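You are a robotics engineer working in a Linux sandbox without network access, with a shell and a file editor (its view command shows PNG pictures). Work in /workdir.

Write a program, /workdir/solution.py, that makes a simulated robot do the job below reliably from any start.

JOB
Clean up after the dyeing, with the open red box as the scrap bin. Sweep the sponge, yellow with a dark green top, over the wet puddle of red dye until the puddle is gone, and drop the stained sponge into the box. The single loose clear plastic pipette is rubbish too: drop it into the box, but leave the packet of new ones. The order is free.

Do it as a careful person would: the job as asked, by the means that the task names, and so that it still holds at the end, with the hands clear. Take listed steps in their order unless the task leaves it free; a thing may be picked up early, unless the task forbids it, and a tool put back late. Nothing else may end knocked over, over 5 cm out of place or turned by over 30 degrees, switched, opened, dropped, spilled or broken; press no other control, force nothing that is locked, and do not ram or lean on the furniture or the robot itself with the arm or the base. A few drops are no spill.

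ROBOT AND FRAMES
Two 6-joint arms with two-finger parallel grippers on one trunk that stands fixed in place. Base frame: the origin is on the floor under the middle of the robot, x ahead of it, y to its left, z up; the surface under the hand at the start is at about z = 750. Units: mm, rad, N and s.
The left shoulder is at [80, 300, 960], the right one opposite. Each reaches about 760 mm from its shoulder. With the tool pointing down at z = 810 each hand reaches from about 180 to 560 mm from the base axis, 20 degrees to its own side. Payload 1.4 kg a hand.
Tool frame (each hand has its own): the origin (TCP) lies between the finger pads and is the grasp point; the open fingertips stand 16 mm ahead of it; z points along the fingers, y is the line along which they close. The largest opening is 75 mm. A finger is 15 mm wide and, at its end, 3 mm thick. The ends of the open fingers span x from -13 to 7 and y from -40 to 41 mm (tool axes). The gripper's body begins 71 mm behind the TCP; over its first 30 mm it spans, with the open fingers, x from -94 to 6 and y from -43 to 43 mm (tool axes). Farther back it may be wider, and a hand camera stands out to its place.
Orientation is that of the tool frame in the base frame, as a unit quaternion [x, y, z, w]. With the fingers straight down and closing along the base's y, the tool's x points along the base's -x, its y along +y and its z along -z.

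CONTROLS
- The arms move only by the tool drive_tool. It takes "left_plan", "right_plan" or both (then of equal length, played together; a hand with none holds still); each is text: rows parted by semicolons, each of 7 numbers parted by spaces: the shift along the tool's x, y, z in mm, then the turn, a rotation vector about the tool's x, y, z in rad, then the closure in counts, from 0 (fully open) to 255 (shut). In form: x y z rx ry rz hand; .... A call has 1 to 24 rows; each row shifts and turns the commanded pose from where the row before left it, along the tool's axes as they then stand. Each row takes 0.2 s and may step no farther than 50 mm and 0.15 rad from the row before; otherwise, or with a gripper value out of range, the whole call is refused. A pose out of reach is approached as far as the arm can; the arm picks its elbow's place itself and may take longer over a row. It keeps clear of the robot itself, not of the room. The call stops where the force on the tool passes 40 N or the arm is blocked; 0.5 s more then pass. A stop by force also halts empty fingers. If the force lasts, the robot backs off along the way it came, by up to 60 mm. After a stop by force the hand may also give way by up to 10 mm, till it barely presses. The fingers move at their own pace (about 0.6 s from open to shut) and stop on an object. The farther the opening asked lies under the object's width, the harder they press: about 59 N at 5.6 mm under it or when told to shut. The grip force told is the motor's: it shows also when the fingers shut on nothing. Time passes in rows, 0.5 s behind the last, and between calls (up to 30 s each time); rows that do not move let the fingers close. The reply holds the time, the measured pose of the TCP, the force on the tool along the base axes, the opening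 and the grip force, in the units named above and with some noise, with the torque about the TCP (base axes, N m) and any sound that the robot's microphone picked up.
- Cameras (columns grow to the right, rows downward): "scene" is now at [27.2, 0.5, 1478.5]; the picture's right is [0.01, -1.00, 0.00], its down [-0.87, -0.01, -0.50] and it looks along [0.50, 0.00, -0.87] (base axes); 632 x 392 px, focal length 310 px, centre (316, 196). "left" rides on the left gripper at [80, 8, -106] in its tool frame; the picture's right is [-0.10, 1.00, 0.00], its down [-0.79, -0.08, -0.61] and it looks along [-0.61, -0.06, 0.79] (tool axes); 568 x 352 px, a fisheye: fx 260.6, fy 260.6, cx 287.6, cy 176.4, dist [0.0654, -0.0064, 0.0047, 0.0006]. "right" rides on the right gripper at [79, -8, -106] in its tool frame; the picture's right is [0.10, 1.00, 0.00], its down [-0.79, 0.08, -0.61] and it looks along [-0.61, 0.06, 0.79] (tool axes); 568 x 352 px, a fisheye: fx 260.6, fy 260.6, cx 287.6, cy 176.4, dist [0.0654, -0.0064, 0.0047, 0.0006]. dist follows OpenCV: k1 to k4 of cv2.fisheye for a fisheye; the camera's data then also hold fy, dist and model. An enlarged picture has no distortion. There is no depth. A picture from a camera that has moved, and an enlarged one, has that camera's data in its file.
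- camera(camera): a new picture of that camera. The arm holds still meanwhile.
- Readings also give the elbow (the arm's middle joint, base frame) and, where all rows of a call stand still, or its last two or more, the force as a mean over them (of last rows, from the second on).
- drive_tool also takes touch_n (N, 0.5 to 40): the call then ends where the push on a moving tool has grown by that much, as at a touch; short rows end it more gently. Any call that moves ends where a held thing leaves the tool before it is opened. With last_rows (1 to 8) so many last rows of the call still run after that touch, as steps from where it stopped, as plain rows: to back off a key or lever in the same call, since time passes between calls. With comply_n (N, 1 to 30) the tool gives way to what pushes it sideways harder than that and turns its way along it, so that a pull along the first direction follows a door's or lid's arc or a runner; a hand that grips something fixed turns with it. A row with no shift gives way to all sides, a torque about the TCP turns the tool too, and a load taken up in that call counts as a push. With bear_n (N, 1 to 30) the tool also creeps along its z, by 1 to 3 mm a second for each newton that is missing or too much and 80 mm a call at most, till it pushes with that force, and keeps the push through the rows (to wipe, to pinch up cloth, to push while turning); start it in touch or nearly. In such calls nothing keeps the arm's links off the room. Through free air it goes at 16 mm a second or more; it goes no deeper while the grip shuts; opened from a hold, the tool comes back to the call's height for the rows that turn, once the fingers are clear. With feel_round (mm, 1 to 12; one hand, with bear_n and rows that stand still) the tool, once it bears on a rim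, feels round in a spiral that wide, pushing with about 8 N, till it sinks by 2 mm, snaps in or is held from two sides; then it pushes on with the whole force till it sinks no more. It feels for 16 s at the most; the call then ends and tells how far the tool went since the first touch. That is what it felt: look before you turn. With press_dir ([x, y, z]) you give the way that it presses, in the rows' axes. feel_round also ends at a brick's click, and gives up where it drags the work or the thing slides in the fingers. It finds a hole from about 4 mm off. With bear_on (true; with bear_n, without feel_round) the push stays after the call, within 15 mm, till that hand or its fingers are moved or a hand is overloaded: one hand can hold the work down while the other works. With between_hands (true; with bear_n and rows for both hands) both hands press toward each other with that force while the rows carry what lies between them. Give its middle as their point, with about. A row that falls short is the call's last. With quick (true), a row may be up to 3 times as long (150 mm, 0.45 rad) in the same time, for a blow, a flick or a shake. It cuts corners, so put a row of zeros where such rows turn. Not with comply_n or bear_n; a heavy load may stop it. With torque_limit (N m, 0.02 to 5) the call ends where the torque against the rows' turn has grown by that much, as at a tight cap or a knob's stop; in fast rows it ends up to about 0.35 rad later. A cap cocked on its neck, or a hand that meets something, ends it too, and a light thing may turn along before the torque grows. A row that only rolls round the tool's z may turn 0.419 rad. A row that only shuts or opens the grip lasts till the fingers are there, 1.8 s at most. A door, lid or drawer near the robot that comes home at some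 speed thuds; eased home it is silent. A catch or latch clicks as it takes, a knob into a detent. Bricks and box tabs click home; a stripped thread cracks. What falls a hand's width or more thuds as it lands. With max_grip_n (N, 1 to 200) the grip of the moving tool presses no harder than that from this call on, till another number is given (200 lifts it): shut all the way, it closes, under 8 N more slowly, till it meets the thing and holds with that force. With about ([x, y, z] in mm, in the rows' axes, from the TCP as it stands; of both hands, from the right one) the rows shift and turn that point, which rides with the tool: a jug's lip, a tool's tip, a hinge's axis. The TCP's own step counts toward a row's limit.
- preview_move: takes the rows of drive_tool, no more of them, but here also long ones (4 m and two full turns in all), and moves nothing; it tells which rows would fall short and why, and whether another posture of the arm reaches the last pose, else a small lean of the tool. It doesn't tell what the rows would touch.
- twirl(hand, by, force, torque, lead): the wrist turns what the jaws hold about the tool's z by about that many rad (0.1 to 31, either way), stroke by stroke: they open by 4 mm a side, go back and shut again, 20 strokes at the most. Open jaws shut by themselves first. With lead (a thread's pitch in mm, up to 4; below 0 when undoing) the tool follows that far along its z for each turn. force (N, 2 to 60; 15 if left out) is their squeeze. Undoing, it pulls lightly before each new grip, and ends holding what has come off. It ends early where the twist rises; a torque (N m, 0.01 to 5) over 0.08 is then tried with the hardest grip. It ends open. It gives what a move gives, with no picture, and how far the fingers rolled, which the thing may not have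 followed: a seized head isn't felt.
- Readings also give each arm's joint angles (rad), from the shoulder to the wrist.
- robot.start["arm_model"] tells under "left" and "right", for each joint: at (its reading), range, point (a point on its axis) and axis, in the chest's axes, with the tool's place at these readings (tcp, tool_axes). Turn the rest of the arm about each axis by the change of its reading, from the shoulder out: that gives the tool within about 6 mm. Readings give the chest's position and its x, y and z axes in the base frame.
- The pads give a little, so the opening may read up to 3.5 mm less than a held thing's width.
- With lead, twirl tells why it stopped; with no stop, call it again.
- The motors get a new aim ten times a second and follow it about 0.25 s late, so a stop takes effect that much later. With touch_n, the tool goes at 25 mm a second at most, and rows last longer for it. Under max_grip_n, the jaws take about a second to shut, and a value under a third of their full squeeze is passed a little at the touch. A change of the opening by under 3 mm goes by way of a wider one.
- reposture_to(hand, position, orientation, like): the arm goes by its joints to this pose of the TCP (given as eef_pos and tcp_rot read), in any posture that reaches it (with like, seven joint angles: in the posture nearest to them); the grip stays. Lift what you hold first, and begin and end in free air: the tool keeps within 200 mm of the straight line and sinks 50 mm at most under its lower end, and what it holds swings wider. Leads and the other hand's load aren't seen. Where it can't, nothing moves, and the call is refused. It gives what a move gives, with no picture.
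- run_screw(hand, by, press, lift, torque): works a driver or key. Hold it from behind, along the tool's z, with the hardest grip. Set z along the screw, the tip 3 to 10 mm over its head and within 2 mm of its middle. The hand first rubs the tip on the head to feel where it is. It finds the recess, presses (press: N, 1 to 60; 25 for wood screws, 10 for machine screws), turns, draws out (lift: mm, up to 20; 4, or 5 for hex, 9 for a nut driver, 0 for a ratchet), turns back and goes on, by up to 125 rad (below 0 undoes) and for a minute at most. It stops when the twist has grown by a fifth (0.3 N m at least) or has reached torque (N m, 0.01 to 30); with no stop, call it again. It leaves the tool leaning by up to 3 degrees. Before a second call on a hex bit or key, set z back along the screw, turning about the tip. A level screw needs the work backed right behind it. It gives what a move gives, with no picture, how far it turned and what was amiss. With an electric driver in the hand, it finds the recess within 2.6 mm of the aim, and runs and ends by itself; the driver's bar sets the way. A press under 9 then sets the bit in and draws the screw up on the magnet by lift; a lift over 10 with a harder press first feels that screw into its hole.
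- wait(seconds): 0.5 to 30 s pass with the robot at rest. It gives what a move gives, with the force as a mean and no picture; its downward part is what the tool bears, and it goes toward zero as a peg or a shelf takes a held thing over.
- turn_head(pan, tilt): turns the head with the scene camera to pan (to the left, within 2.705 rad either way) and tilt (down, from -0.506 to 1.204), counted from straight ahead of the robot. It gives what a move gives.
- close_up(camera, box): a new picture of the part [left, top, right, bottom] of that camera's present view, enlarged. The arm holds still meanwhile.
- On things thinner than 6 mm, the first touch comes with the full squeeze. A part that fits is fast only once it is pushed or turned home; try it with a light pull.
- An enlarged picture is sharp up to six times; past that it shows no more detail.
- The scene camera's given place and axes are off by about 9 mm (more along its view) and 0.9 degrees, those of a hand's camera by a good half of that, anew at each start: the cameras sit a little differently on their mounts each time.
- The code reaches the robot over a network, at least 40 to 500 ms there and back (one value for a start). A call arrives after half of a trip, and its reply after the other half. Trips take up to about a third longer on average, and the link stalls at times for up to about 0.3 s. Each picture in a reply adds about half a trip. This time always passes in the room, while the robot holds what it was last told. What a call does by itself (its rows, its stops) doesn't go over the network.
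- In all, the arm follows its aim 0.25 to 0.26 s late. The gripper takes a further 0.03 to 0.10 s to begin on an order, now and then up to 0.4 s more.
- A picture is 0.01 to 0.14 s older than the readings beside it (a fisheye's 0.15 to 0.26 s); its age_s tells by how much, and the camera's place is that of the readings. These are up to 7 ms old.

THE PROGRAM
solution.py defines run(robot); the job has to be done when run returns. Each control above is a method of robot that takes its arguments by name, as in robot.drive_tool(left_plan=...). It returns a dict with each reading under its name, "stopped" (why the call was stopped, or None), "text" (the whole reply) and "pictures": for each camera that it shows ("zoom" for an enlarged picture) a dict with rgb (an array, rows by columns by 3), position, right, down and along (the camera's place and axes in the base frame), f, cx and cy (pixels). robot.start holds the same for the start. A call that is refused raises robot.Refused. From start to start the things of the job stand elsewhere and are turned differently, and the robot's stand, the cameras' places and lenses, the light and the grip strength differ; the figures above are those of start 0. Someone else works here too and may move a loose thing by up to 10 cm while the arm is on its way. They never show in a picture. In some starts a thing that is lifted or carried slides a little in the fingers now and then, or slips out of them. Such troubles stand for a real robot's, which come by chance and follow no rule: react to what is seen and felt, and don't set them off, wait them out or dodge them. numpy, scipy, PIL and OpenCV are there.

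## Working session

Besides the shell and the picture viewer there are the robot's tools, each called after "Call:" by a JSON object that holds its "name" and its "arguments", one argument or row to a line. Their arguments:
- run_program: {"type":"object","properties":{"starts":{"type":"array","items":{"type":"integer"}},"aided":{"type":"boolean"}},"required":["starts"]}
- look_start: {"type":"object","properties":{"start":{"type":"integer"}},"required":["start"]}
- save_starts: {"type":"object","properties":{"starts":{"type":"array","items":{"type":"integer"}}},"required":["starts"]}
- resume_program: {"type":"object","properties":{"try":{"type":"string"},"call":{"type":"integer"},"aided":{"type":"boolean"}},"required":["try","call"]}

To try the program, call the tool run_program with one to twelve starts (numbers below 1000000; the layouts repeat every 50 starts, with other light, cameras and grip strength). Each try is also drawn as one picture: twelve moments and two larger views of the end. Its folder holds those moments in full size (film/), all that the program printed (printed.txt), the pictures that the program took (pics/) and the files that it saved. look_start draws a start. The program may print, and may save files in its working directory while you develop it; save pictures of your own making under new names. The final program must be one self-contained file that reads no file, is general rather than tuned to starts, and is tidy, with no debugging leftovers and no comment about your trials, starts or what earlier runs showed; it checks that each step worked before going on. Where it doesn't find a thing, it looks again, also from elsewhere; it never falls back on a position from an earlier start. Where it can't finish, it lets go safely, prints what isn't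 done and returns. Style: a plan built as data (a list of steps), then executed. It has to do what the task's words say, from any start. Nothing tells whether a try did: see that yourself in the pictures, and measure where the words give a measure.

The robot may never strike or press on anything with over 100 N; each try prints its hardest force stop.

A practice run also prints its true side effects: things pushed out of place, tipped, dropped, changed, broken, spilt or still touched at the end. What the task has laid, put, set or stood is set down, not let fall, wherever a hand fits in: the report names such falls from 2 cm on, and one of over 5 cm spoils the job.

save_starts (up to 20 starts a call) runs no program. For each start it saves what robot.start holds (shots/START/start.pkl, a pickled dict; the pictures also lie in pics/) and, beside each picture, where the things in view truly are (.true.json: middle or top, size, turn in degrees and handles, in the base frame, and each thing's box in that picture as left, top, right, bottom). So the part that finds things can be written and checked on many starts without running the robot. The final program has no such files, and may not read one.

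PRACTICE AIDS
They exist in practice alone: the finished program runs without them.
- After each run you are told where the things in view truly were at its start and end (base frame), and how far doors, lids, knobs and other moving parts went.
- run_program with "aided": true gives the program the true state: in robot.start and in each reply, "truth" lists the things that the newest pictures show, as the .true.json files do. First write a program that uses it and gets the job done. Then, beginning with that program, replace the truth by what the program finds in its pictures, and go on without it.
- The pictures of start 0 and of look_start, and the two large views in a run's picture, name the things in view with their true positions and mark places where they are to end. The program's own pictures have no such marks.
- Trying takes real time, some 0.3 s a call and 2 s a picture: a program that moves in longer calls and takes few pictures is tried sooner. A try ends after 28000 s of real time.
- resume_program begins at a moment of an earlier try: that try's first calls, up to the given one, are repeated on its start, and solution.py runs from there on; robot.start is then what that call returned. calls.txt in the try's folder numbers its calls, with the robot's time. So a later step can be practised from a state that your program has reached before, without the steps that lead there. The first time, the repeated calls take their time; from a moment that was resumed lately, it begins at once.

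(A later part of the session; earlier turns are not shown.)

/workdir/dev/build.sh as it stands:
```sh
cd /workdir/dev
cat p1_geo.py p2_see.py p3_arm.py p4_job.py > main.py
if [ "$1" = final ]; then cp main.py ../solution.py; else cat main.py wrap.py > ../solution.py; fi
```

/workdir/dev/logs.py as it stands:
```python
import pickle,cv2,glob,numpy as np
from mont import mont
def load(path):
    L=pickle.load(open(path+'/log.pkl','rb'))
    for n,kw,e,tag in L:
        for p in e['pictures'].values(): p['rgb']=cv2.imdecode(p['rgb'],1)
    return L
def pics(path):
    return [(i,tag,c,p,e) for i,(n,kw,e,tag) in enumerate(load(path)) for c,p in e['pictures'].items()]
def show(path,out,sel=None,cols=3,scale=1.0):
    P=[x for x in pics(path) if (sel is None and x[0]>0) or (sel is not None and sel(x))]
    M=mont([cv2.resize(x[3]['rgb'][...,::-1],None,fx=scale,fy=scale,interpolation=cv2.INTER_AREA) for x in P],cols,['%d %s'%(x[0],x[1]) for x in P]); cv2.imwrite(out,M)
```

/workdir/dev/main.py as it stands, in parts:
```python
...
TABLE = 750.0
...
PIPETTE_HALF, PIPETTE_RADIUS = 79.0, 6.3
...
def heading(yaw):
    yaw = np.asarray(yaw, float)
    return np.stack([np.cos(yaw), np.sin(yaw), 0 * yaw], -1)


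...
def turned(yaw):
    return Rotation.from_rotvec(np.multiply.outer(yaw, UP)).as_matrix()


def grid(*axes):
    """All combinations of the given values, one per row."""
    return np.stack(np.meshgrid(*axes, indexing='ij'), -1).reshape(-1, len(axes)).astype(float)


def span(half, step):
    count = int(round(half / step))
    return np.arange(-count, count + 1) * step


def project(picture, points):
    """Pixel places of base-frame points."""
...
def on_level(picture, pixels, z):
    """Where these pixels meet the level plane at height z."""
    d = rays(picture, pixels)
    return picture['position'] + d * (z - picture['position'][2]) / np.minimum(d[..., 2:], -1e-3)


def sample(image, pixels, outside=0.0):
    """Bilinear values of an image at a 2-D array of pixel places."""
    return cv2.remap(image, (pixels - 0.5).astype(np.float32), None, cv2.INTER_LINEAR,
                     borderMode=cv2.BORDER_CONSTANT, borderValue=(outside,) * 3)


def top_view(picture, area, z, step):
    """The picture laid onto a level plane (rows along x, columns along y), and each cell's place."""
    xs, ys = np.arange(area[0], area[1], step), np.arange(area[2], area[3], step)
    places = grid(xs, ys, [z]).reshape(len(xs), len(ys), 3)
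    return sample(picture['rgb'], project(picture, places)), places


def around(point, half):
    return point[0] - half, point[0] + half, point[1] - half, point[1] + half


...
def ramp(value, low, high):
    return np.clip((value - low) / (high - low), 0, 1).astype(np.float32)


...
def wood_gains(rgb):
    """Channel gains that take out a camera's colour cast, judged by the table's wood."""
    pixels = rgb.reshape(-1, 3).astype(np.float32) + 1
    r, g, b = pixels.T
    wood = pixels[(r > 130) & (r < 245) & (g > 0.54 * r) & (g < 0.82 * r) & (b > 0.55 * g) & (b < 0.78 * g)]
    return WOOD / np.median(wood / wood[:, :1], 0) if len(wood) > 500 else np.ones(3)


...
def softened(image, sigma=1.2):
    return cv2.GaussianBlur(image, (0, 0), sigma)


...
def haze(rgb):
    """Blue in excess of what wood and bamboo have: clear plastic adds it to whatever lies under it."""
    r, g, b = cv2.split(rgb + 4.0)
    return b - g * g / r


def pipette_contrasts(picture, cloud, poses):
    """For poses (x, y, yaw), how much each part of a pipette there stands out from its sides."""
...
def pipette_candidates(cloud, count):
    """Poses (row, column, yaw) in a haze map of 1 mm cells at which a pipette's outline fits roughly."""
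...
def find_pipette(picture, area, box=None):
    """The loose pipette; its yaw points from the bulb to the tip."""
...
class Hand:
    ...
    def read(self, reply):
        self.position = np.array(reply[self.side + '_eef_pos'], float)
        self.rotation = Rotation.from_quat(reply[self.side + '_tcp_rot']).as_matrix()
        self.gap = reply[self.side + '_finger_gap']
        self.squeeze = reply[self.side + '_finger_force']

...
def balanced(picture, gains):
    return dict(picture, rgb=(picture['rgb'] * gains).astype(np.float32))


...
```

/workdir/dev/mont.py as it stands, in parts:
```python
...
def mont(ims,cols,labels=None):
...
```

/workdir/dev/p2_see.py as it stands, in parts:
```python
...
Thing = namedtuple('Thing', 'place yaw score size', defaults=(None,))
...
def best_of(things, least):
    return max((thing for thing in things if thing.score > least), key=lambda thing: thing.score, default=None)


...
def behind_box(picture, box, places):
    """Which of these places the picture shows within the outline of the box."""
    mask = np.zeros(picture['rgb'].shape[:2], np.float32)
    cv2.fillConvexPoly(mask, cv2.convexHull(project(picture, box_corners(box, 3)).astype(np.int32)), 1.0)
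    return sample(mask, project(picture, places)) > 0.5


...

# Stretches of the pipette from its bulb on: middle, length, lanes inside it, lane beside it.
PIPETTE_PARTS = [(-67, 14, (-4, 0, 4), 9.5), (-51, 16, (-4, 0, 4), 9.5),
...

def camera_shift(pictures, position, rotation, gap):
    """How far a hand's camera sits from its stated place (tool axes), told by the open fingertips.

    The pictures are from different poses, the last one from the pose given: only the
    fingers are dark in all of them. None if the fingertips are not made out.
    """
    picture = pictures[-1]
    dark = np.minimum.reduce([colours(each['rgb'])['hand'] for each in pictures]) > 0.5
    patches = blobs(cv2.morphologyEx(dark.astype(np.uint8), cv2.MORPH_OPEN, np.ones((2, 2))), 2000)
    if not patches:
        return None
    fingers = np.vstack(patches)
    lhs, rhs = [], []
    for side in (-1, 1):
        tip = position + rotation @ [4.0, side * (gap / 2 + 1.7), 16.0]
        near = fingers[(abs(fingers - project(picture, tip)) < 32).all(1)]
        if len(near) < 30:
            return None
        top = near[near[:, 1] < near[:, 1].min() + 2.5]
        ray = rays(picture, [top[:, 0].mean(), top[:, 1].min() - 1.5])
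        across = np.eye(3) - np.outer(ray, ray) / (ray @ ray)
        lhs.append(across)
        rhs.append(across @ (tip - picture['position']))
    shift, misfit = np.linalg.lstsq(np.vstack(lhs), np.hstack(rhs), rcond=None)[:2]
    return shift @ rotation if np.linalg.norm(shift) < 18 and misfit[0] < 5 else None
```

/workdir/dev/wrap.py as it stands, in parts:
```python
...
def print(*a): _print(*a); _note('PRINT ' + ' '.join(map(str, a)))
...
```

View /workdir/runs/007_start0/film.png

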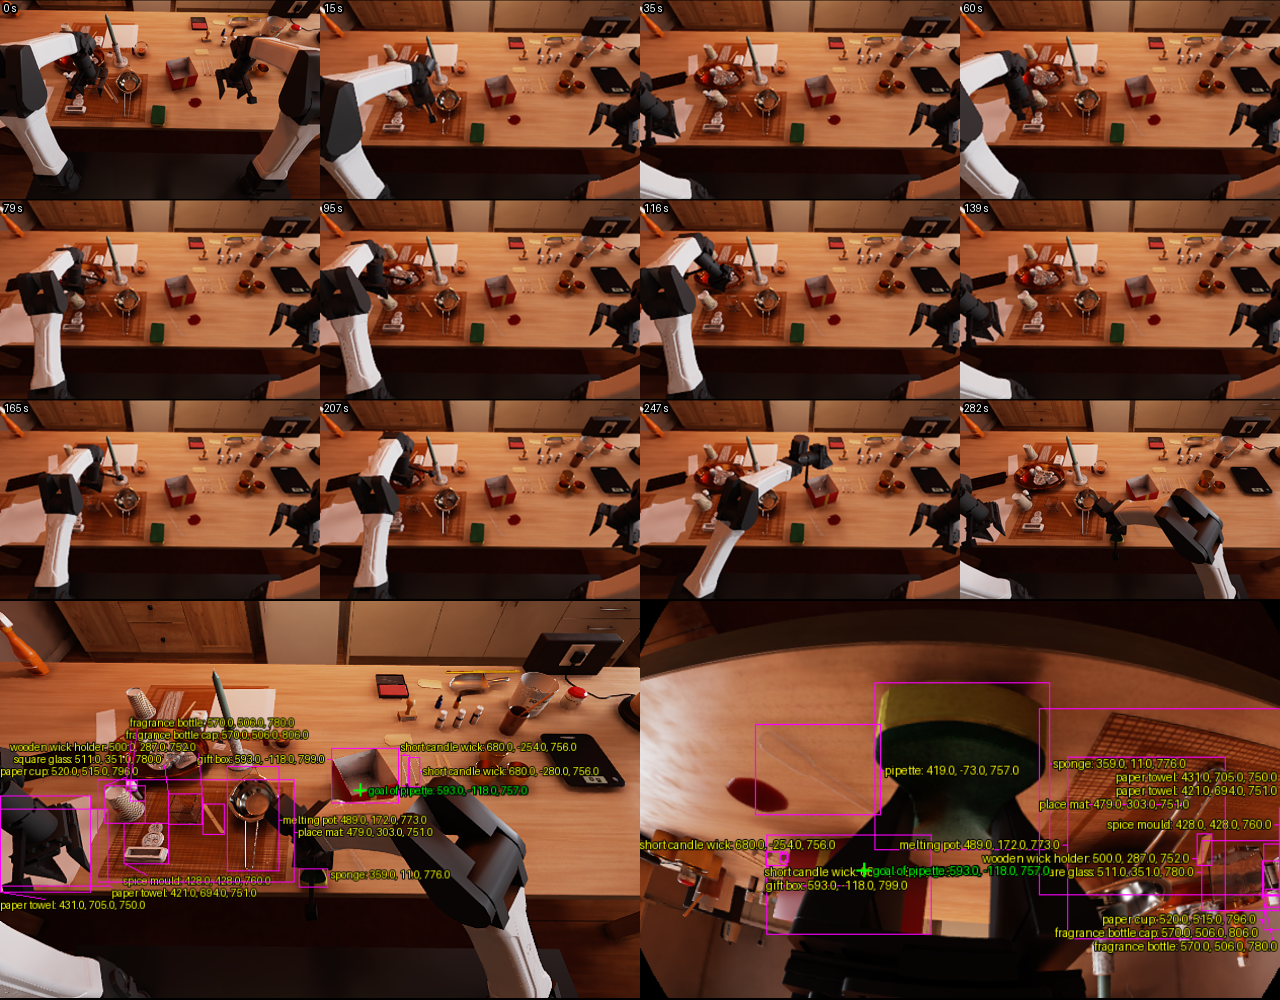

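```bash
cd /workdir/dev; cat mont.py; python -c "
from logs import *
P=pics('../runs/007_start0')
for i,tag,c,p,e in P:
    if i in (116,9,10,16,20,29,43): print(i,tag,c,p['rgb'].shape,p['f'])
show('../runs/007_start0','out/a.png',lambda x:x[0] in (116,9,10,16,20,43),3,0.8)
L=load('../runs/007_start0')
for i in range(236,243):
    n,kw,e,tag=L[i]; print(i,n,{k:(v if k!='right_plan' else v[:60]) for k,v in kw.items()},e.get('right_eef_pos'),e.get('right_finger_gap'),e.get('right_finger_force'),e.get('time'))
print(L[241][2]['text'])
"
```

```text
import sys,cv2,numpy as np
def mont(ims,cols,labels=None):
    h=max(i.shape[0] for i in ims); w=max(i.shape[1] for i in ims)
    rows=(len(ims)+cols-1)//cols
    M=np.zeros((rows*h,cols*w,3),np.uint8)
    for k,i in enumerate(ims):
        if i.ndim==2: i=np.dstack([i]*3)
        r,c=divmod(k,cols); M[r*h:r*h+i.shape[0],c*w:c*w+i.shape[1]]=i
        if labels: cv2.putText(M,str(labels[k]),(c*w+4,r*h+18),0,0.6,(0,255,255),2)
    return M
if __name__=='__main__':
    out=sys.argv[1]; cols=int(sys.argv[2]); fs=sys.argv[3:]
    cv2.imwrite(out,mont([cv2.imread(f) for f in fs],cols,[f.split('/')[-3]+'/'+f.split('/')[-1][:-4] if f.count('/')>=2 else f for f in fs]))
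9 search/loose_pipette/view zoom (392, 632, 3) 1014.5
10 search/loose_pipette/view zoom (392, 632, 3) 1872.8
16 pick_pipette/pipette_under zoom (568, 568, 3) 914.7
20 pick_pipette/pipette_under zoom (568, 568, 3) 965.4
29 view zoom (392, 632, 3) 869.5
43 locate_box/search/view zoom (392, 632, 3) 687.8
116 search/loose_pipette/view zoom (392, 632, 3) 929.3
236 drive_tool {'right_plan': '6.7089 -3.4541 8.0614 0.0238 0.0192 -0.0103 0'} [345.7, 11.6, 817.5] 75.2 0.2 276.1
237 camera {'camera': 'right'} None None None None
238 drive_tool {'right_plan': '2.8886 0.1692 7.5199 -0.0003 -0.0008 0.0006 0; 2.8950 0.1656'} [348.2, 14.4, 780.7] 75.2 0.1 277.9
239 drive_tool {'right_plan': '3.5058 -2.2566 2.3806 0.0005 -0.0000 0.0004 0'} [345.8, 12.3, 777.0] 75.2 0.1 278.7
240 drive_tool {'right_plan': '0.0000 0.0000 0.0000 0.0000 0.0000 0.0000 137', 'max_grip_n': 200} [346.6, 12.8, 779.0] 38.8 7.0 279.9
241 drive_tool {'right_plan': '-6.3032 0.0116 -16.0260 0.0000 0.0000 0.0000 137; -6.3032 0.'} [346.0, 10.5, 782.1] 36.8 14.2 280.8
242 drive_tool {'right_plan': '-7.0966 -0.1516 -18.2537 0.0000 0.0000 0.0000 137; -7.0966 -'} [348.7, 12.7, 790.3] 36.4 7.7 281.7
time: 280.8
left_eef_pos: [274.3, 449.1, 931.2]
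left_tcp_rot: [-0.294, 0.956, -0.011, 0.01]
left_contact_force: [0.0, -0.5, 0.3]
left_ft_torque: [-0.02, -0.01, 0.01]
left_finger_gap: 37.6
left_finger_force: 0.1
left_joint angles: [-0.62, 0.134, 0.0, 1.876, 1.121, 1.545, -0.023]
left_elbow: [105.0, 332.0, 1222.1]
right_eef_pos: [346.0, 10.5, 782.1]
right_tcp_rot: [0.043, 0.982, -0.012, 0.184]
right_contact_force: [-4.1, -5.1, 0.5]
right_ft_torque: [0.05, -0.07, 0.06]
right_finger_gap: 36.8
right_finger_force: 14.2
right_joint angles: [0.866, 0.681, 0.0, 1.719, 0.527, 1.874, 0.922]
right_elbow: [181.0, -157.9, 1164.9]
right joints allow a turn about the tool's z of: [1.047, -3.142]
chest position: [-0.2, 0.1, 960.0]
chest axes: [[1.0, 0.0, 0.0], [0.0, 1.0, 0.0], [0.0, 0.0, 1.0]]
head pan, tilt: [-0.002, 0.949]
stops so far: 1
stopped in row 2 (right hand): the held thing left the tool; the commanded pose is now the measured one
```

View /workdir/dev/out/a.png

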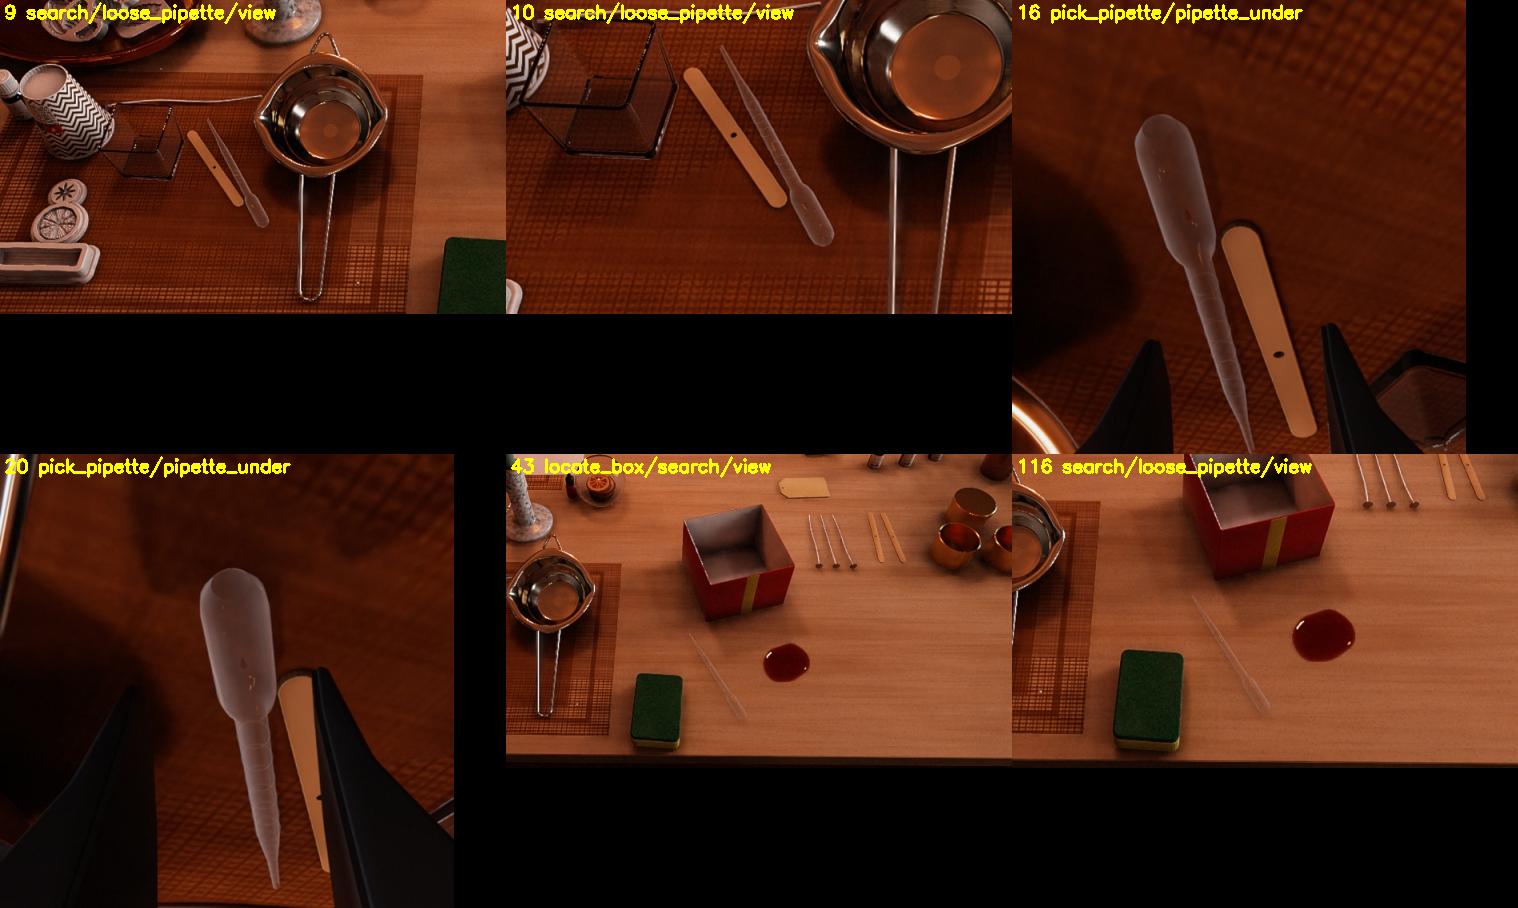

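```bash
cd /workdir/dev; cat > t1.py <<'E'
from logs import *
from main import *
L=load('../runs/007_start0')
g=wood_gains(L[0][2]['pictures']['scene']['rgb'])
p=balanced(L[116][2]['pictures']['zoom'],g)
v,pl=top_view(p,(300,530,-170,50),756,0.5)
r,gg,b=cv2.split(v+4)
def n(x,s):
    x=softened(x.astype(np.float32),1.5); return np.clip(128+(x-cv2.GaussianBlur(x,(0,0),40))*s,0,255).astype(np.uint8)
ims=[np.clip(v[...,::-1]*1.3,0,255).astype(np.uint8),n(haze(v),15),n(b,8),n(gg,8),n(r,8),n(np.log(b/r),600)]
cv2.imwrite('out/a.png',mont(ims,3,['rgb','haze','b','g','r','b/r']))
E
python t1.py; cat exp3.py | head -60; grep -c . ../runs/006_start0/calls.txt; grep -i stop ../runs/006_start0/printed.txt | head
```

```text
def truth(r, name):
    return [t for t in r['truth'] if t['name'] == name][0]
def zoom_on(robot, cam, view, P):
    c = project(view, np.array(P, float)); h, w = view['rgb'].shape[:2]
    lo, hi = np.maximum(c.min(0), 0), np.minimum(c.max(0), [w, h])
    return robot.close_up(camera=cam, box=[int(lo[0]), int(lo[1]), int(hi[0]), int(hi[1])])
def rect(x0, x1, y0, y1, z=750): return [[x, y, z] for x in (x0, x1) for y in (y0, y1)]
def run(robot):
    L, R = Hand(robot, 'left'), Hand(robot, 'right')
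    robot.turn_head(pan=0.0, tilt=0.95)
    L.go([270, 450, 930], pose_R(0.6))
    r = robot.camera(camera='scene'); view = r['pictures']['scene']
    sp, bx, pp = truth(r, 'sponge'), truth(r, 'gift box'), truth(r, 'pipette')
    # gripper shape
    Rh = pose_R(1.1, 1.5)
    for roll in (0.0, -1.2):
        Rr = Rh @ Rot.from_rotvec([0, 0, roll]).as_matrix()
        R.go([400, 60, 1000], Rr, tol=3)
        robot.tag = 'shape'
        zoom_on(robot, 'scene', view, rect(250, 480, -170, 100, 1000))
    c = np.array(sp['corners']); e1, e2 = c[1] - c[0], c[2] - c[1]
    e = e1 if np.linalg.norm(e1[:2]) > np.linalg.norm(e2[:2]) else e2
    a = np.arctan2(e[1], e[0]); c = np.array(sp['centre'])
    rad = np.arctan2(c[1] + 300, c[0] - 60)
    a = rad + (a - rad + np.pi / 2) % np.pi - np.pi / 2
    Rg = pose_R(a, np.radians(15))
    R.go(c + [0, 0, 140], Rg)
    R.go(c + [0, 0, 50], Rg, tol=2)
    R.go(c + [0, 0, 9], Rg, tol=2, step=10)
    R.fingers(135)
    robot.tag = 'spheld'
    R.go(c + [0, 0, 70], Rg)
    robot.camera(camera='right')
    pud = np.array([433, -182, 766.0]) + [0, 5, 0]
    Rw = pose_R(0.0, np.radians(15))
    R.go(pud + [0, -70, 60], Rw)
    R.go(pud + [0, -70, 25], Rw, tol=3)
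    R.go(pud + [0, -70, -5], Rw, touch_n=4, step=4)
    print(R.r['text'].split('right_eef')[1][:330])
    def sweep(d, n, **kw):
        R.play([np.r_[R.R.T @ (np.array(d, float) / n), 0, 0, 0]] * n, **kw)
        print('sweep', R.p, R.force, R.gap, R.r['time'], R.r['stopped'], R.r['text'].split('head pan')[1][20:])
    def look():
        R.go(R.p + [0, 0, 60], Rw); R.go([330, -380, 880], Rw)
        robot.tag = 'wiped'
        rr = zoom_on(robot, 'scene', view, rect(360, 510, -300, -60))
        print([t for t in rr['truth'] if t['name'] == 'sponge'])
    sweep([0, 140, 0], 14, bear_n=5, press_dir=list(R.R.T @ [0, 0, -1.0]))
    robot.camera(camera='right')
    look()
    R.go(pud + [0, -40, 40], Rw)
    R.go(pud + [0, -40, -5], Rw, touch_n=4, step=4)
    for d in (80, -80, 80):
        sweep([0, d, 0], 8, bear_n=5, press_dir=list(R.R.T @ [0, 0, -1.0]))
    look()
33
right go [ 433. -247.  761.] [[0.7, -0.6, 17.3]] rot [ 0.1  0.1 -0. ] F [ 4.5  2.2 -1. ] stopped in row 6 (right hand): the force on the tool changed by as much as was asked; the commanded pose now lies on the row's line, as far along as the tool got
right go [ 433. -217.  761.] [[-4.4, -0.1, 35.7]] rot [ 0.6 -0.4  0.2] F [-2.1 -0.6 -0.9] stopped in row 5 (right hand): the force on the tool changed by as much as was asked; the commanded pose now lies on the row's line, as far along as the tool got
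```

View /workdir/dev/out/a.png

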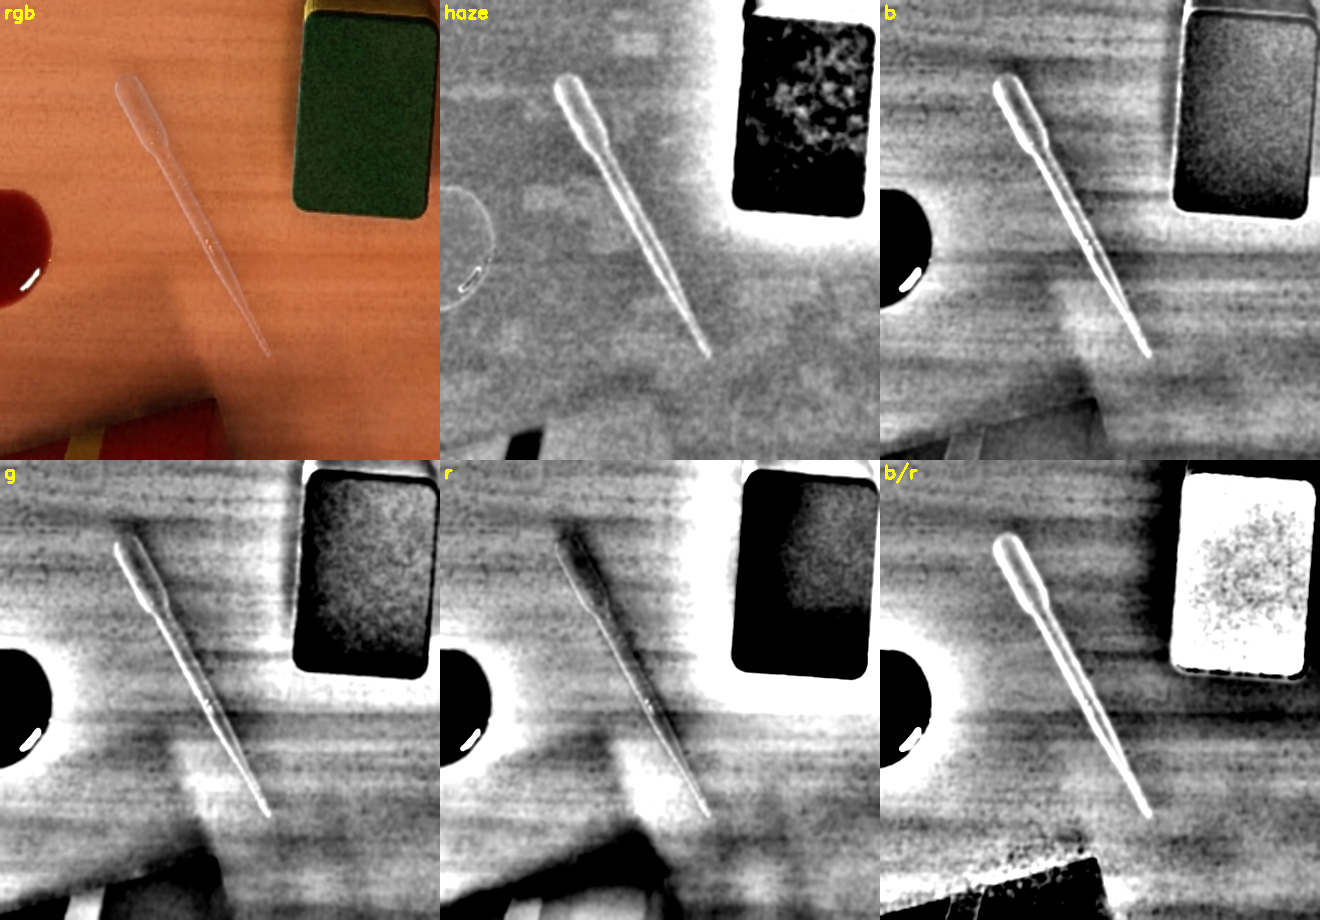

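```bash
cd /workdir/dev; cat > t1.py <<'E'
from logs import *
from main import *
L=load('../runs/007_start0')
g=wood_gains(L[0][2]['pictures']['scene']['rgb'])
p=balanced(L[116][2]['pictures']['zoom'],g)
area=(280.0, 700.0, -330.0, 120.0)
view, places = top_view(p, area, TABLE + PIPETTE_RADIUS, 1.0)
seen=view.max(-1)>0
c=pipette_candidates(np.where(seen, softened(haze(view), 0.7), 0).astype(np.float32), 10)
print(np.c_[c[:,:2]+[280,-330],np.degrees(c[:,2])].round())
print(find_pipette(p,area)); print(find_pipette(p,(300,530,-170,50)))
cloud=softened(haze(p['rgb']),0.8)
poses=np.array([408,-68,0.47])+grid(span(8,1),span(8,1),span(0.06,0.01))
pa=pipette_contrasts(p,cloud,poses); k=np.argmax(pa.mean(1)+pa.min(1)); print(poses[k],pa[k])
E
python t1.py
```

```text
[[ 579.  -95.  108.]
 [ 593. -145.  284.]
 [ 582.  -93.  104.]
 [ 600. -175.  280.]
 [ 463.  -43.   28.]
 [ 368.  -98.  212.]
 [ 685. -257.    4.]
 [ 441.  -57.   24.]
 [ 401. -240.   84.]
 [ 423.  116.  176.]]
Thing(place=array([ 593.4281153 , -146.20842768,  756.3       ]), yaw=np.float64(4.936921905584122), score=3.002005100250244, size=array([ 3.361555 ,  3.033    ,  3.0861683,  3.3115482,  3.9773998,
       18.366388 ,  3.002005 ], dtype=float32))
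Thing(place=array([403.98854793, -74.61212476, 756.3       ]), yaw=np.float64(0.4848790204786392), score=1.8681941032409668, size=array([1.8876753, 1.8681941, 3.596027 , 2.5607476, 2.3746872, 3.9269369,
       6.3660326], dtype=float32))
[406.  -73.    0.5] [1.8727274 2.011774  3.12999   2.8812685 2.7187724 5.161446  7.116464 ]
```

```bash
cd /workdir/dev; ls ../runs; cat t_see.py; cat > ds.py <<'E'
from logs import *
from main import *
import glob,pickle
D=[]
for path in sorted(glob.glob('../runs/*')):
    try: L=load(path)
    except Exception as e: continue
    G={c:wood_gains(p['rgb']) for c,p in L[0][2]['pictures'].items()}
    for i,(n,kw,e,tag) in enumerate(L):
        for c,p in e['pictures'].items():
            cam=kw.get('camera',c)
            t=[x for x in e.get('truth',[]) if x['name']=='pipette']
            D.append(dict(run=path[8:],i=i,tag=tag,cam=cam,c=c,p=p,g=G[cam],t=t[0] if t else None))
print(len(D))
for d in D:
    if d['t'] and d['c']=='zoom' and not d['run'].startswith('007'): print(d['run'],d['i'],d['tag'],d['cam'],round(d['p']['f']),d['t']['centre'],d['t'].get('yaw'))
pickle.dump(D,open('out/ds.pkl','wb'))
E
python ds.py
```

```text
003_start0
004_start0
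005_start12
005_start13
005_start2
005_start20
005_start22
005_start9
006_start0
007_start0
import pickle,json,time,sys
exec(open('p1_geo.py').read()+open('p2_see.py').read())
from logs import pics
def bal(pic,g=None):
    g=wood_gains(pic['rgb']) if g is None else g
    return dict(pic,rgb=(pic['rgb']*g).astype(np.float32))
if __name__=='__main__':
  S=[];C=[]
  for s in range(36):
    d=pickle.load(open(f'../shots/{s}/start.pkl','rb')); pic=bal(d['pictures']['scene'])
    T={t['name']:t for t in json.load(open(f'../shots/{s}/pics/000_scene.true.json'))['things']}
    b=find_box(pic); sp=find_sponge(pic,WORK_AREA); p=find_puddle(pic,b)
    S.append([b.score,sp.score,*((b.place-T['gift box']['centre'])-(sp.place-T['sponge']['centre']))[:2],np.degrees(wrapped(b.yaw-np.radians(T['gift box']['yaw']),np.pi/2)),p.size if p else -1,sp.size[2]])
    for side in ('left','right'):
        c=camera_shift([bal(d['pictures'][side])],np.array(d[side+'_eef_pos']),Rotation.from_quat(d[side+'_tcp_rot']).as_matrix(),75.2)
        if c is None: print('noshift',s,side)
        else: C.append(c)
  S=np.array(S); print(S.min(0).round(2),S.max(0).round(2),S.std(0).round(2),sep='\n'); print(np.mean(C,0),np.std(C,0))
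  for r in ['005_start%d'%s for s in (2,9,12,13,20,22)]+['004_start0']:
    P=pics('../runs/'+r); G={x[2]:wood_gains(x[3]['rgb']) for x in P[:3]}
    for x in P[3:]:
        if x[2]!='zoom' or x[0]>24: continue
        T={t['name']:t for t in x[4]['truth']}; cam='left' if x[1].startswith('pip') else 'scene'
        t=time.time(); p=find_pipette(bal(x[3],G[cam]),(330,780,-200,420) if cam=='scene' else around([490,260],120))
        if p: print(r,x[1],(p.place-T['pipette']['centre']).round(1),round(np.degrees(p.yaw),1),p.size.round(1),'%.1fs'%(time.time()-t))
        else: print(r,x[1],None)
156
004_start0 5 survey scene 755 [494.0, 262.0, 758.0] 33.0
004_start0 6 surveyp scene 1432 [494.0, 262.0, 758.0] 33.0
004_start0 14 pip110 left 555 [494.0, 262.0, 758.0] 33.0
004_start0 18 pip60 left 573 [494.0, 262.0, 758.0] 33.0
004_start0 21 pip35 left 595 [494.0, 262.0, 758.0] 33.0
004_start0 24 piptouch left 862 [494.0, 262.0, 758.0] 33.0
004_start0 25 piptouch scene 1932 [494.0, 262.0, 758.0] 33.0
004_start0 44 spdown scene 1581 [491.0, 262.0, 861.0] 31.0
004_start0 47 spheld scene 1561 [492.0, 262.0, 861.0] 31.0
005_start12 5 survey scene 629 [594.0, 162.0, 758.0] 33.0
005_start12 6 surveyp scene 1047 [594.0, 162.0, 758.0] 33.0
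005_start13 5 survey scene 630 [594.0, 262.0, 758.0] 33.0
005_start13 6 surveyp scene 1039 [594.0, 262.0, 758.0] 33.0
005_start2 5 survey scene 628 [494.0, 162.0, 758.0] 33.0
005_start2 6 surveyp scene 1054 [494.0, 162.0, 758.0] 33.0
005_start20 5 survey scene 628 [544.0, 262.0, 758.0] 33.0
005_start20 6 surveyp scene 1047 [544.0, 262.0, 758.0] 33.0
005_start22 5 survey scene 629 [594.0, 262.0, 758.0] 33.0
005_start22 6 surveyp scene 1051 [594.0, 262.0, 758.0] 33.0
005_start9 5 survey scene 629 [594.0, 212.0, 758.0] 33.0
005_start9 6 surveyp scene 1053 [594.0, 212.0, 758.0] 33.0
006_start0 6 shape scene 1205 [494.0, 262.0, 758.0] 33.0
006_start0 9 shape scene 1205 [494.0, 262.0, 758.0] 33.0
006_start0 25 wiped scene 2044 [494.0, 262.0, 758.0] 33.0
006_start0 33 wiped scene 2044 [494.0, 262.0, 758.0] 33.0
```

```bash
cd /workdir/dev; cat > t1.py <<'E'
from logs import *
from main import *
import pickle
D=pickle.load(open('out/ds.pkl','rb'))
ims=[];lab=[]
def strip(p,pl,yaw):
    g=grid(np.arange(-20,20,.5),np.arange(-95,95,.5)).reshape(80,380,2)
    P=pl+g[...,1:]*heading(yaw)+g[...,:1]*heading(yaw+np.pi/2)
    return sample(p['rgb'],project(p,P))
for run,i,area in [('004_start0',6,None),('004_start0',18,None),('005_start12',5,None),('005_start13',6,None),('007_start0',9,None),('007_start0',20,None),('007_start0',116,(300,530,-170,50)),('007_start0',43,(300,530,-170,50)),('007_start0',44,around([582,308],100)),('007_start0',162,around([550,568],100)),('007_start0',84,around([436,183],100))]:
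    d=[d for d in D if d['run']==run and d['i']==i][0]; p=balanced(d['p'],d['g'])
    f=find_pipette(p,area or around(d['t']['centre'],110))
    if not f: print(run,i,'none'); continue
    s=strip(p,f.place,f.yaw); h=softened(haze(s),1); 
    print(run,i,np.median(h).round(1),h[10:70:3,30:100].mean(1).round(0).astype(int),h[22:60:3,160:240].mean(1).round(0).astype(int))
    ims+=[np.clip(s[...,::-1]*1.4,0,255).astype(np.uint8),np.clip(100+(h-np.median(h))*10,0,255).astype(np.uint8),np.clip(128+(s[...,0]-np.median(s[...,0]))*3,0,255).astype(np.uint8)]
cv2.imwrite('out/a.png',mont(ims,3))
E
python t1.py
```

```text
004_start0 6 -0.7 [-2 -2 -2 -2 -2  0 14 16 12 10  9  9 10 12 15  4  0 -1 -1 -1] [-1 -1  0 10 20 13 11 13 17  3  0  0  0]
004_start0 18 -3.1 [-4 -4 -5 -5 -5  2 12 13 11  9  9 10 12 13  8 -2 -3 -3 -3 -3] [-3 -3 -3  3 17 17 13 14 16  3 -2 -2 -3]
005_start12 5 -1.6 [-4 -4 -4 -4 -3  0 10 14 13 11  9  9 11 13 15 10 -1 -2 -3 -3] [-2 -1  1 12 20 15 11 15 18  9  0  0  1]
005_start13 6 -0.9 [-3 -3 -3 -3 -3  0 14 15 12  9  9 10 12 15 12 -1 -2 -2 -2 -2] [-1 -1  0  6 21 16 11 14 18  4  0  0  1]
007_start0 9 0.4 [ 0  0 -1  0  0  0 10 15 12  9  8  8  9 11 13  9  1  0  0  0] [ 0  0  1 11 18 12  9 12 15  5  2  1  0]
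007_start0 20 -0.2 [-1 -1 -1 -1 -1  5 11 11 10 10 10 10 10 10  4  0  0  0  0  0] [-1 -1 -1  0 13 15 13 13 14  3  0 -1 -1]
007_start0 116 4.8 [ 4  5  4  4  5  8 12 12  9  7  6  6  7  9 11  7  4  4  4  4] [ 6  6  6 10 15 11  7  8 12  9  4  3  3]
007_start0 43 4.6 [ 5  5  5  5  5  5  9 14 11  7  8 10  9  6  3  3  2  3  3  3] [ 5  5  5  7 10 11 10 10  9  6  4  3  4]
007_start0 44 1.2 [-1  1  0 -1  1  3  4  5  5  5 14 19 10  1 -1  1  2  0 -1  1] [-1  0  0  1  3 12 21 11  1  0  2  2  1]
007_start0 162 0.0 [ 0  0  0  0  0  2  6  7  6  5  5  4  4  4  3  1  0 -1 -2 -2] [0 0 1 2 2 3 6 8 6 3 1 0 0]
007_start0 84 2.6 [ 0  0  0  1  2  4  8 11 11  7 14 12  9  5  4  2  2  1  1  0] [ 3  3  4  6  7  8 12 11  7  4  2  2  1]
```

View /workdir/dev/out/a.png

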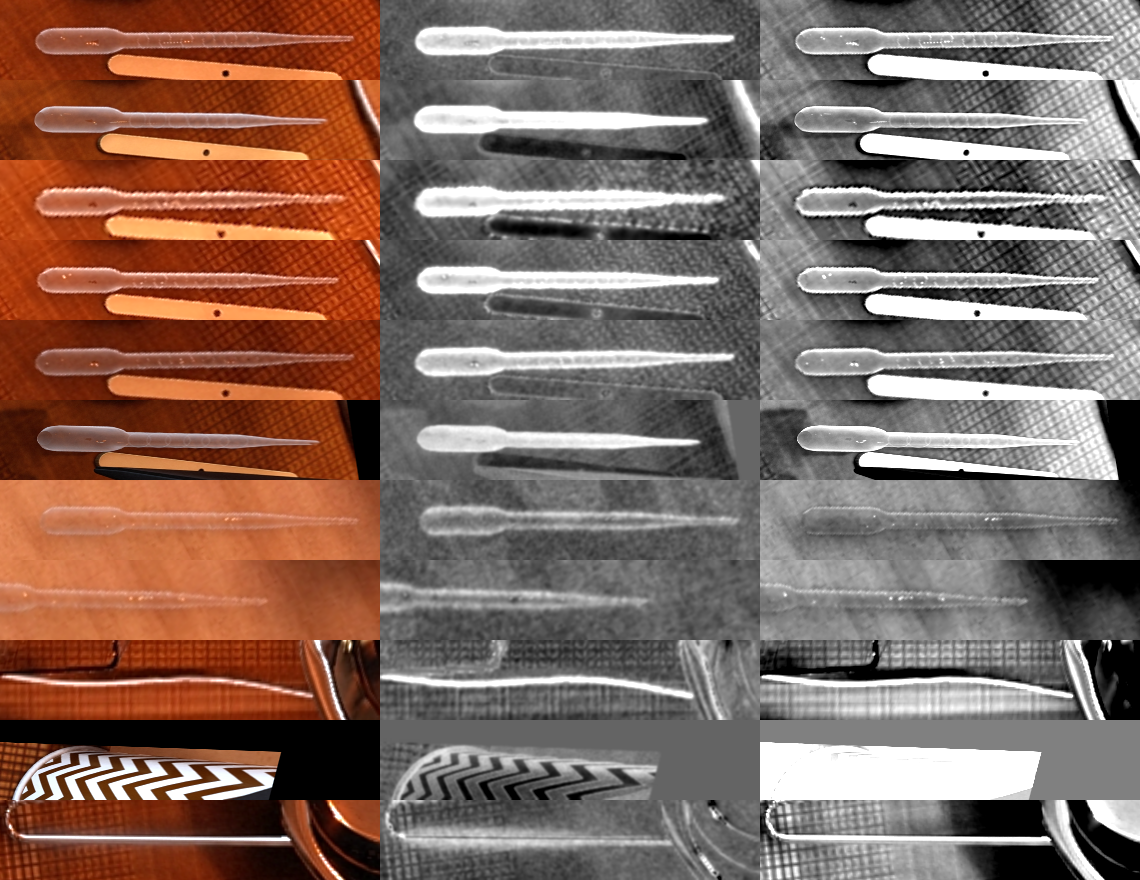

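```bash
cd /workdir/dev; python - <<'E'
s=open('p2_see.py').read()
a=s.index('# Stretches of the pipette'); b=s.index('def camera_shift')
new='''def haze_map(picture, area, box):
    """Blue in excess of what wood and bamboo have, in 1 mm cells: clear plastic adds it to what lies under it."""
    view, places = top_view(picture, area, TABLE + PIPETTE_RADIUS, 0.5)
    r, g, b = cv2.split(view + 4.0)
    seen = view.max(-1) > 0
    if box:
        seen &= ~behind_box(picture, box, places)
    haze = softened(np.where(seen, b - g * g / r, 0), 1.0)[::2, ::2]
    ground = cv2.medianBlur(np.clip(128 + 4 * haze, 0, 255).astype(np.uint8), 41) / np.float32(4) - 32
    return np.clip(haze - ground, -3, 18) * seen[::2, ::2]


def pipette_pattern():
    """Cells over a pipette, as (along, across) from its middle, and the haze that each should show."""
    cells = np.stack(np.meshgrid(np.arange(-86, 50), span(10, 1)), -1)
    depth = np.interp(cells[..., 0], [-81, -78, -73, -43, -35, 28, 50], [-1, 4, 6.5, 6.5, 3.8, 3.8, 2.4]) - abs(cells[..., 1])
    return cells, ramp(depth, -1, 1) * (1 + 0.6 * ramp(depth, 3.5, 1))


def find_pipette(picture, area, box=None):
    """The loose pipette; its yaw points from the bulb to the tip, and its score is how well its outline fits."""
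    haze = haze_map(picture, area, box)
    cells, pattern = pipette_pattern()

    def patch(pose, cells):
        return sample(haze, (pose[:2] + cells @ turned(pose[2])[:2, :2].T)[..., ::-1] + 0.5)

    def matches(image):
        grain = np.indices(image.shape).sum(0) % 2 - 0.5
        return cv2.matchTemplate(image + grain.astype(np.float32), pattern, cv2.TM_CCOEFF_NORMED)

    def best_match(pose, cells_searched):
        _, score, _, (column, row) = cv2.minMaxLoc(matches(patch(pose, cells_searched)))
        return score, pose + turned(pose[2]) @ [*(cells_searched[row, column] - cells[0, 0]), 0]

    reach = span(np.hypot(*haze.shape) / 2, 1)
    everywhere = np.stack(np.meshgrid(reach, reach), -1)
    nearby = np.stack(np.meshgrid(np.arange(-92, 56), span(14, 1)), -1)
    rough = [best_match(np.r_[np.array(haze.shape) / 2, yaw], everywhere) for yaw in np.radians(np.arange(0, 360, 3))]
    _, pose = max(rough, key=lambda match: match[0])
    score, pose = max((best_match(pose + [0, 0, turn] + side * heading(pose[2] + np.pi / 2), nearby)
                       for turn, side in grid(span(0.035, 0.007), [0, 0.33, 0.67])), key=lambda match: match[0])
    return best_of([Thing(np.r_[pose[:2] + [area[0], area[2]], TABLE + PIPETTE_RADIUS], pose[2], score)], PMIN)
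PMIN=0


'''
open('p2_see.py','w').write(s[:a]+new+s[b:])
E
sh build.sh; cat > t_pip.py <<'E'
from logs import *
from main import *
import pickle,time
from multiprocessing import Pool
cv2.setNumThreads(1)
D=pickle.load(open('out/ds.pkl','rb'))
def f(k):
    d=D[k]; p=balanced(d['p'],d['g']); t=time.time()
    c=on_level(p,[p['cx'],p['cy']] if d['cam']=='scene' or d['c']=='zoom' else [p['cx'],p['cy']],756)
    c=np.clip(c,[400,-200,0],[700,400,999])
    r=find_pipette(p,around(c,250 if d['cam']=='scene' else 150))
    tp=np.array(d['t']['centre']) if d['t'] else None
    return '%s %d %s %s f%d'%(d['run'],d['i'],d['tag'][-14:],d['cam'],p['f']),r,tp,time.time()-t
if __name__=='__main__':
    R=Pool(8).map(f,range(len(D)))
    pos=[];neg=[]
    for n,r,tp,t in R:
        if not r: continue
        (pos if tp is not None and np.linalg.norm((r.place-tp)[:2])<32 else neg).append((round(r.score,2),n,r.place[:2].round(),round(np.degrees(r.yaw),1)))
    print('POS',[p[0] for p in sorted(pos)]); [print(p) for p in sorted(pos)[:14]]
    print('NEG'); [print(p) for p in sorted(neg,key=lambda p:-p[0])[:14]]
    print(max(r[3] for r in R))
E
nproc; python t_pip.py
```

```text
2
POS [0.74, 0.74, 0.75, 0.75, 0.75, 0.75, 0.75, 0.76, 0.76, 0.76, 0.76, 0.81, 0.82, 0.84, 0.85, 0.85, 0.86, 0.88, 0.9, 0.91, 0.91, 0.91, 0.92, 0.93, 0.93, 0.93, 0.94, 0.94, 0.94, 0.95, 0.95, 0.96, 0.96]
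(0.74, '004_start0 13 pip110 left f260', array([519., 266.]), np.float64(35.2))
(0.74, '004_start0 14 pip110 left f554', array([513., 262.]), np.float64(35.2))
(0.75, '007_start0 120 ox/search/view scene f687', array([408., -73.]), np.float64(27.8))
(0.75, '007_start0 211 ox/search/view scene f687', array([408., -73.]), np.float64(27.8))
(0.75, '007_start0 225 ox/search/view scene f687', array([408., -73.]), np.float64(27.8))
(0.75, '007_start0 226 se_sponge/view scene f687', array([408., -73.]), np.float64(27.8))
(0.75, '007_start0 83 ox/search/view scene f687', array([408., -73.]), np.float64(27.8))
(0.76, '007_start0 113 ox/search/view scene f687', array([408., -73.]), np.float64(27.8))
(0.76, '007_start0 116 e_pipette/view scene f929', array([408., -73.]), np.float64(27.8))
(0.76, '007_start0 177 ox/search/view scene f687', array([408., -73.]), np.float64(27.8))
(0.76, '007_start0 224 search/view scene f687', array([408., -73.]), np.float64(27.8))
(0.81, '005_start9 4 scene scene f247', array([607., 220.]), np.float64(33.4))
(0.82, '005_start22 0  scene f260', array([603., 257.]), np.float64(33.4))
(0.84, '005_start12 0  scene f293', array([585., 163.]), np.float64(32.2))
NEG
(0.8, '004_start0 0  scene f310', array([401., 161.]), np.float64(180.4))
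(0.8, '006_start0 0  scene f310', array([401., 161.]), np.float64(180.4))
(0.8, '007_start0 0  scene f310', array([401., 161.]), np.float64(180.4))
(0.79, '004_start0 4 scene scene f310', array([401., 162.]), np.float64(180.4))
(0.79, '007_start0 2 turn_head scene f310', array([410., 161.]), np.float64(180.4))
(0.78, '004_start0 0  left f260', array([420., 154.]), np.float64(176.6))
(0.78, '004_start0 29 pipheld scene f310', array([402., 161.]), np.float64(180.4))
(0.78, '005_start2 0  scene f317', array([433.,  85.]), np.float64(6.8))
(0.78, '006_start0 0  left f260', array([420., 154.]), np.float64(176.6))
(0.78, '006_start0 3  scene f310', array([411., 162.]), np.float64(180.4))
(0.78, '007_start0 0  left f260', array([420., 154.]), np.float64(176.6))
(0.76, '007_start0 84 e_pipette/view scene f1014', array([429., 192.]), np.float64(7.4))
(0.75, '007_start0 114 e_pipette/view scene f1014', array([428., 192.]), np.float64(7.4))
(0.75, '007_start0 121 e_pipette/view scene f1014', array([428., 192.]), np.float64(7.4))
19.37483263015747
```

```bash
cd /workdir/dev; python - <<'E'
s=open('p2_see.py').read()
a=s.index('def pipette_pattern'); b=s.index('def camera_shift')
new='''def pipette_pattern(along, across):
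    """The haze of a pipette at these distances from its middle: strongest at its edges."""
    depth = np.interp(along, [-81, -78, -73, -43, -35, 28, 50], [-1, 4, 6.5, 6.5, 3.8, 3.8, 2.4]) - abs(across)
    return ramp(depth, -1, 1) * (1 + 0.7 * ramp(depth, 3.5, 1))


def find_pipette(picture, area, box=None):
    """The loose pipette; its yaw points from the bulb to the tip, and its score is how well its outline fits."""
    haze = haze_map(picture, area, box)
    first = np.array([-88, -11])
    pattern = pipette_pattern(*np.meshgrid(np.arange(first[0], 50), span(11, 1)))

    def best_match(pose, along, across):
        cells = np.stack(np.meshgrid(along, across), -1)
        image = sample(haze, (pose[:2] + cells @ turned(pose[2])[:2, :2].T)[..., ::-1] + 0.5)
        image += (cells.sum(-1) % 2 - 0.5).astype(np.float32)
        bulb = cv2.matchTemplate(image[:, :-80], pattern[:, :-80], cv2.TM_CCOEFF_NORMED)
        stem = cv2.matchTemplate(image[:, 58:], pattern[:, 58:], cv2.TM_CCOEFF_NORMED)
        _, score, _, (column, row) = cv2.minMaxLoc(np.minimum(bulb, 0.75 * bulb + 0.25 * stem) * (stem > 0.4))
        return score, pose + turned(pose[2]) @ [*(cells[row, column] - first), 0]

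    reach = span(np.hypot(*haze.shape) / 2, 1)
    rough = [best_match(np.r_[np.array(haze.shape) / 2, yaw], reach, reach) for yaw in np.radians(np.arange(0, 360, 4))]
    _, pose = max(rough, key=lambda match: match[0])
    fine = [best_match(pose + [0, 0, turn] + side * heading(pose[2] + np.pi / 2), np.arange(-94, 56), span(16, 1))
            for turn, side in grid(span(0.049, 0.007), [0, 0.33, 0.67])]
    score, pose = max(fine, key=lambda match: match[0])
    return best_of([Thing(np.r_[pose[:2] + [area[0], area[2]], TABLE + PIPETTE_RADIUS], pose[2], score)], PMIN)
PMIN=0


'''
open('p2_see.py','w').write(s[:a]+new+s[b:])
E
sh build.sh; sed -i 's/Pool(8)/Pool(2)/' t_pip.py; time python t_pip.py
```

```text
POS [0.73, 0.74, 0.75, 0.75, 0.75, 0.75, 0.76, 0.76, 0.76, 0.77, 0.77, 0.77, 0.78, 0.79, 0.79, 0.81, 0.83, 0.85, 0.85, 0.85, 0.88, 0.9, 0.9, 0.91, 0.92, 0.93, 0.93, 0.93, 0.94, 0.94, 0.94, 0.95, 0.95, 0.95, 0.96, 0.96]
(0.73, '005_start22 4 scene scene f260', array([602., 253.]), np.float64(30.0))
(0.74, '007_start0 120 ox/search/view scene f687', array([408., -73.]), np.float64(27.6))
(0.75, '005_start22 0  left f260', array([583., 240.]), np.float64(211.2))
(0.75, '007_start0 225 ox/search/view scene f687', array([408., -73.]), np.float64(28.0))
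(0.75, '007_start0 43 ox/search/view scene f687', array([408., -73.]), np.float64(27.6))
(0.75, '007_start0 83 ox/search/view scene f687', array([408., -73.]), np.float64(27.2))
(0.76, '005_start22 5 survey scene f629', array([601., 255.]), np.float64(32.0))
(0.76, '007_start0 211 ox/search/view scene f687', array([407., -73.]), np.float64(27.6))
(0.76, '007_start0 224 search/view scene f687', array([408., -73.]), np.float64(28.0))
(0.77, '007_start0 113 ox/search/view scene f687', array([408., -73.]), np.float64(27.6))
(0.77, '007_start0 116 e_pipette/view scene f929', array([408., -73.]), np.float64(27.6))
(0.77, '007_start0 177 ox/search/view scene f687', array([408., -73.]), np.float64(27.6))
(0.78, '007_start0 226 se_sponge/view scene f687', array([408., -73.]), np.float64(27.6))
(0.79, '005_start22 6 surveyp scene f1050', array([601., 255.]), np.float64(32.8))
NEG
(0.73, '004_start0 13 pip110 left f260', array([528., 272.]), np.float64(35.2))
(0.72, '005_start20 4 scene scene f296', array([624.,  95.]), np.float64(3.6))
(0.72, '007_start0 121 e_pipette/view scene f1014', array([439., 194.]), np.float64(7.2))
(0.71, '004_start0 29 pipheld scene f310', array([425., 189.]), np.float64(3.6))
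(0.71, '005_start13 0  left f260', array([552., 381.]), np.float64(7.2))
(0.71, '007_start0 84 e_pipette/view scene f1014', array([438., 194.]), np.float64(7.6))
(0.71, '007_start0 108 /pipette_under left f260', array([401., 209.]), np.float64(248.8))
(0.71, '007_start0 114 e_pipette/view scene f1014', array([442., 194.]), np.float64(7.2))
(0.7, '004_start0 0  left f260', array([534., 283.]), np.float64(37.6))
(0.7, '004_start0 4 scene scene f310', array([425., 189.]), np.float64(4.0))
(0.7, '004_start0 14 pip110 left f554', array([526., 271.]), np.float64(33.6))
(0.7, '004_start0 41 spdown right f260', array([338.,  52.]), np.float64(86.0))
(0.7, '005_start20 5 survey scene f628', array([625.,  94.]), np.float64(3.6))
(0.7, '005_start9 0  left f260', array([649., 256.]), np.float64(32.8))
5.7693846225738525
real	4m9.866s
user	7m27.682s
sys	0m6.976s
```

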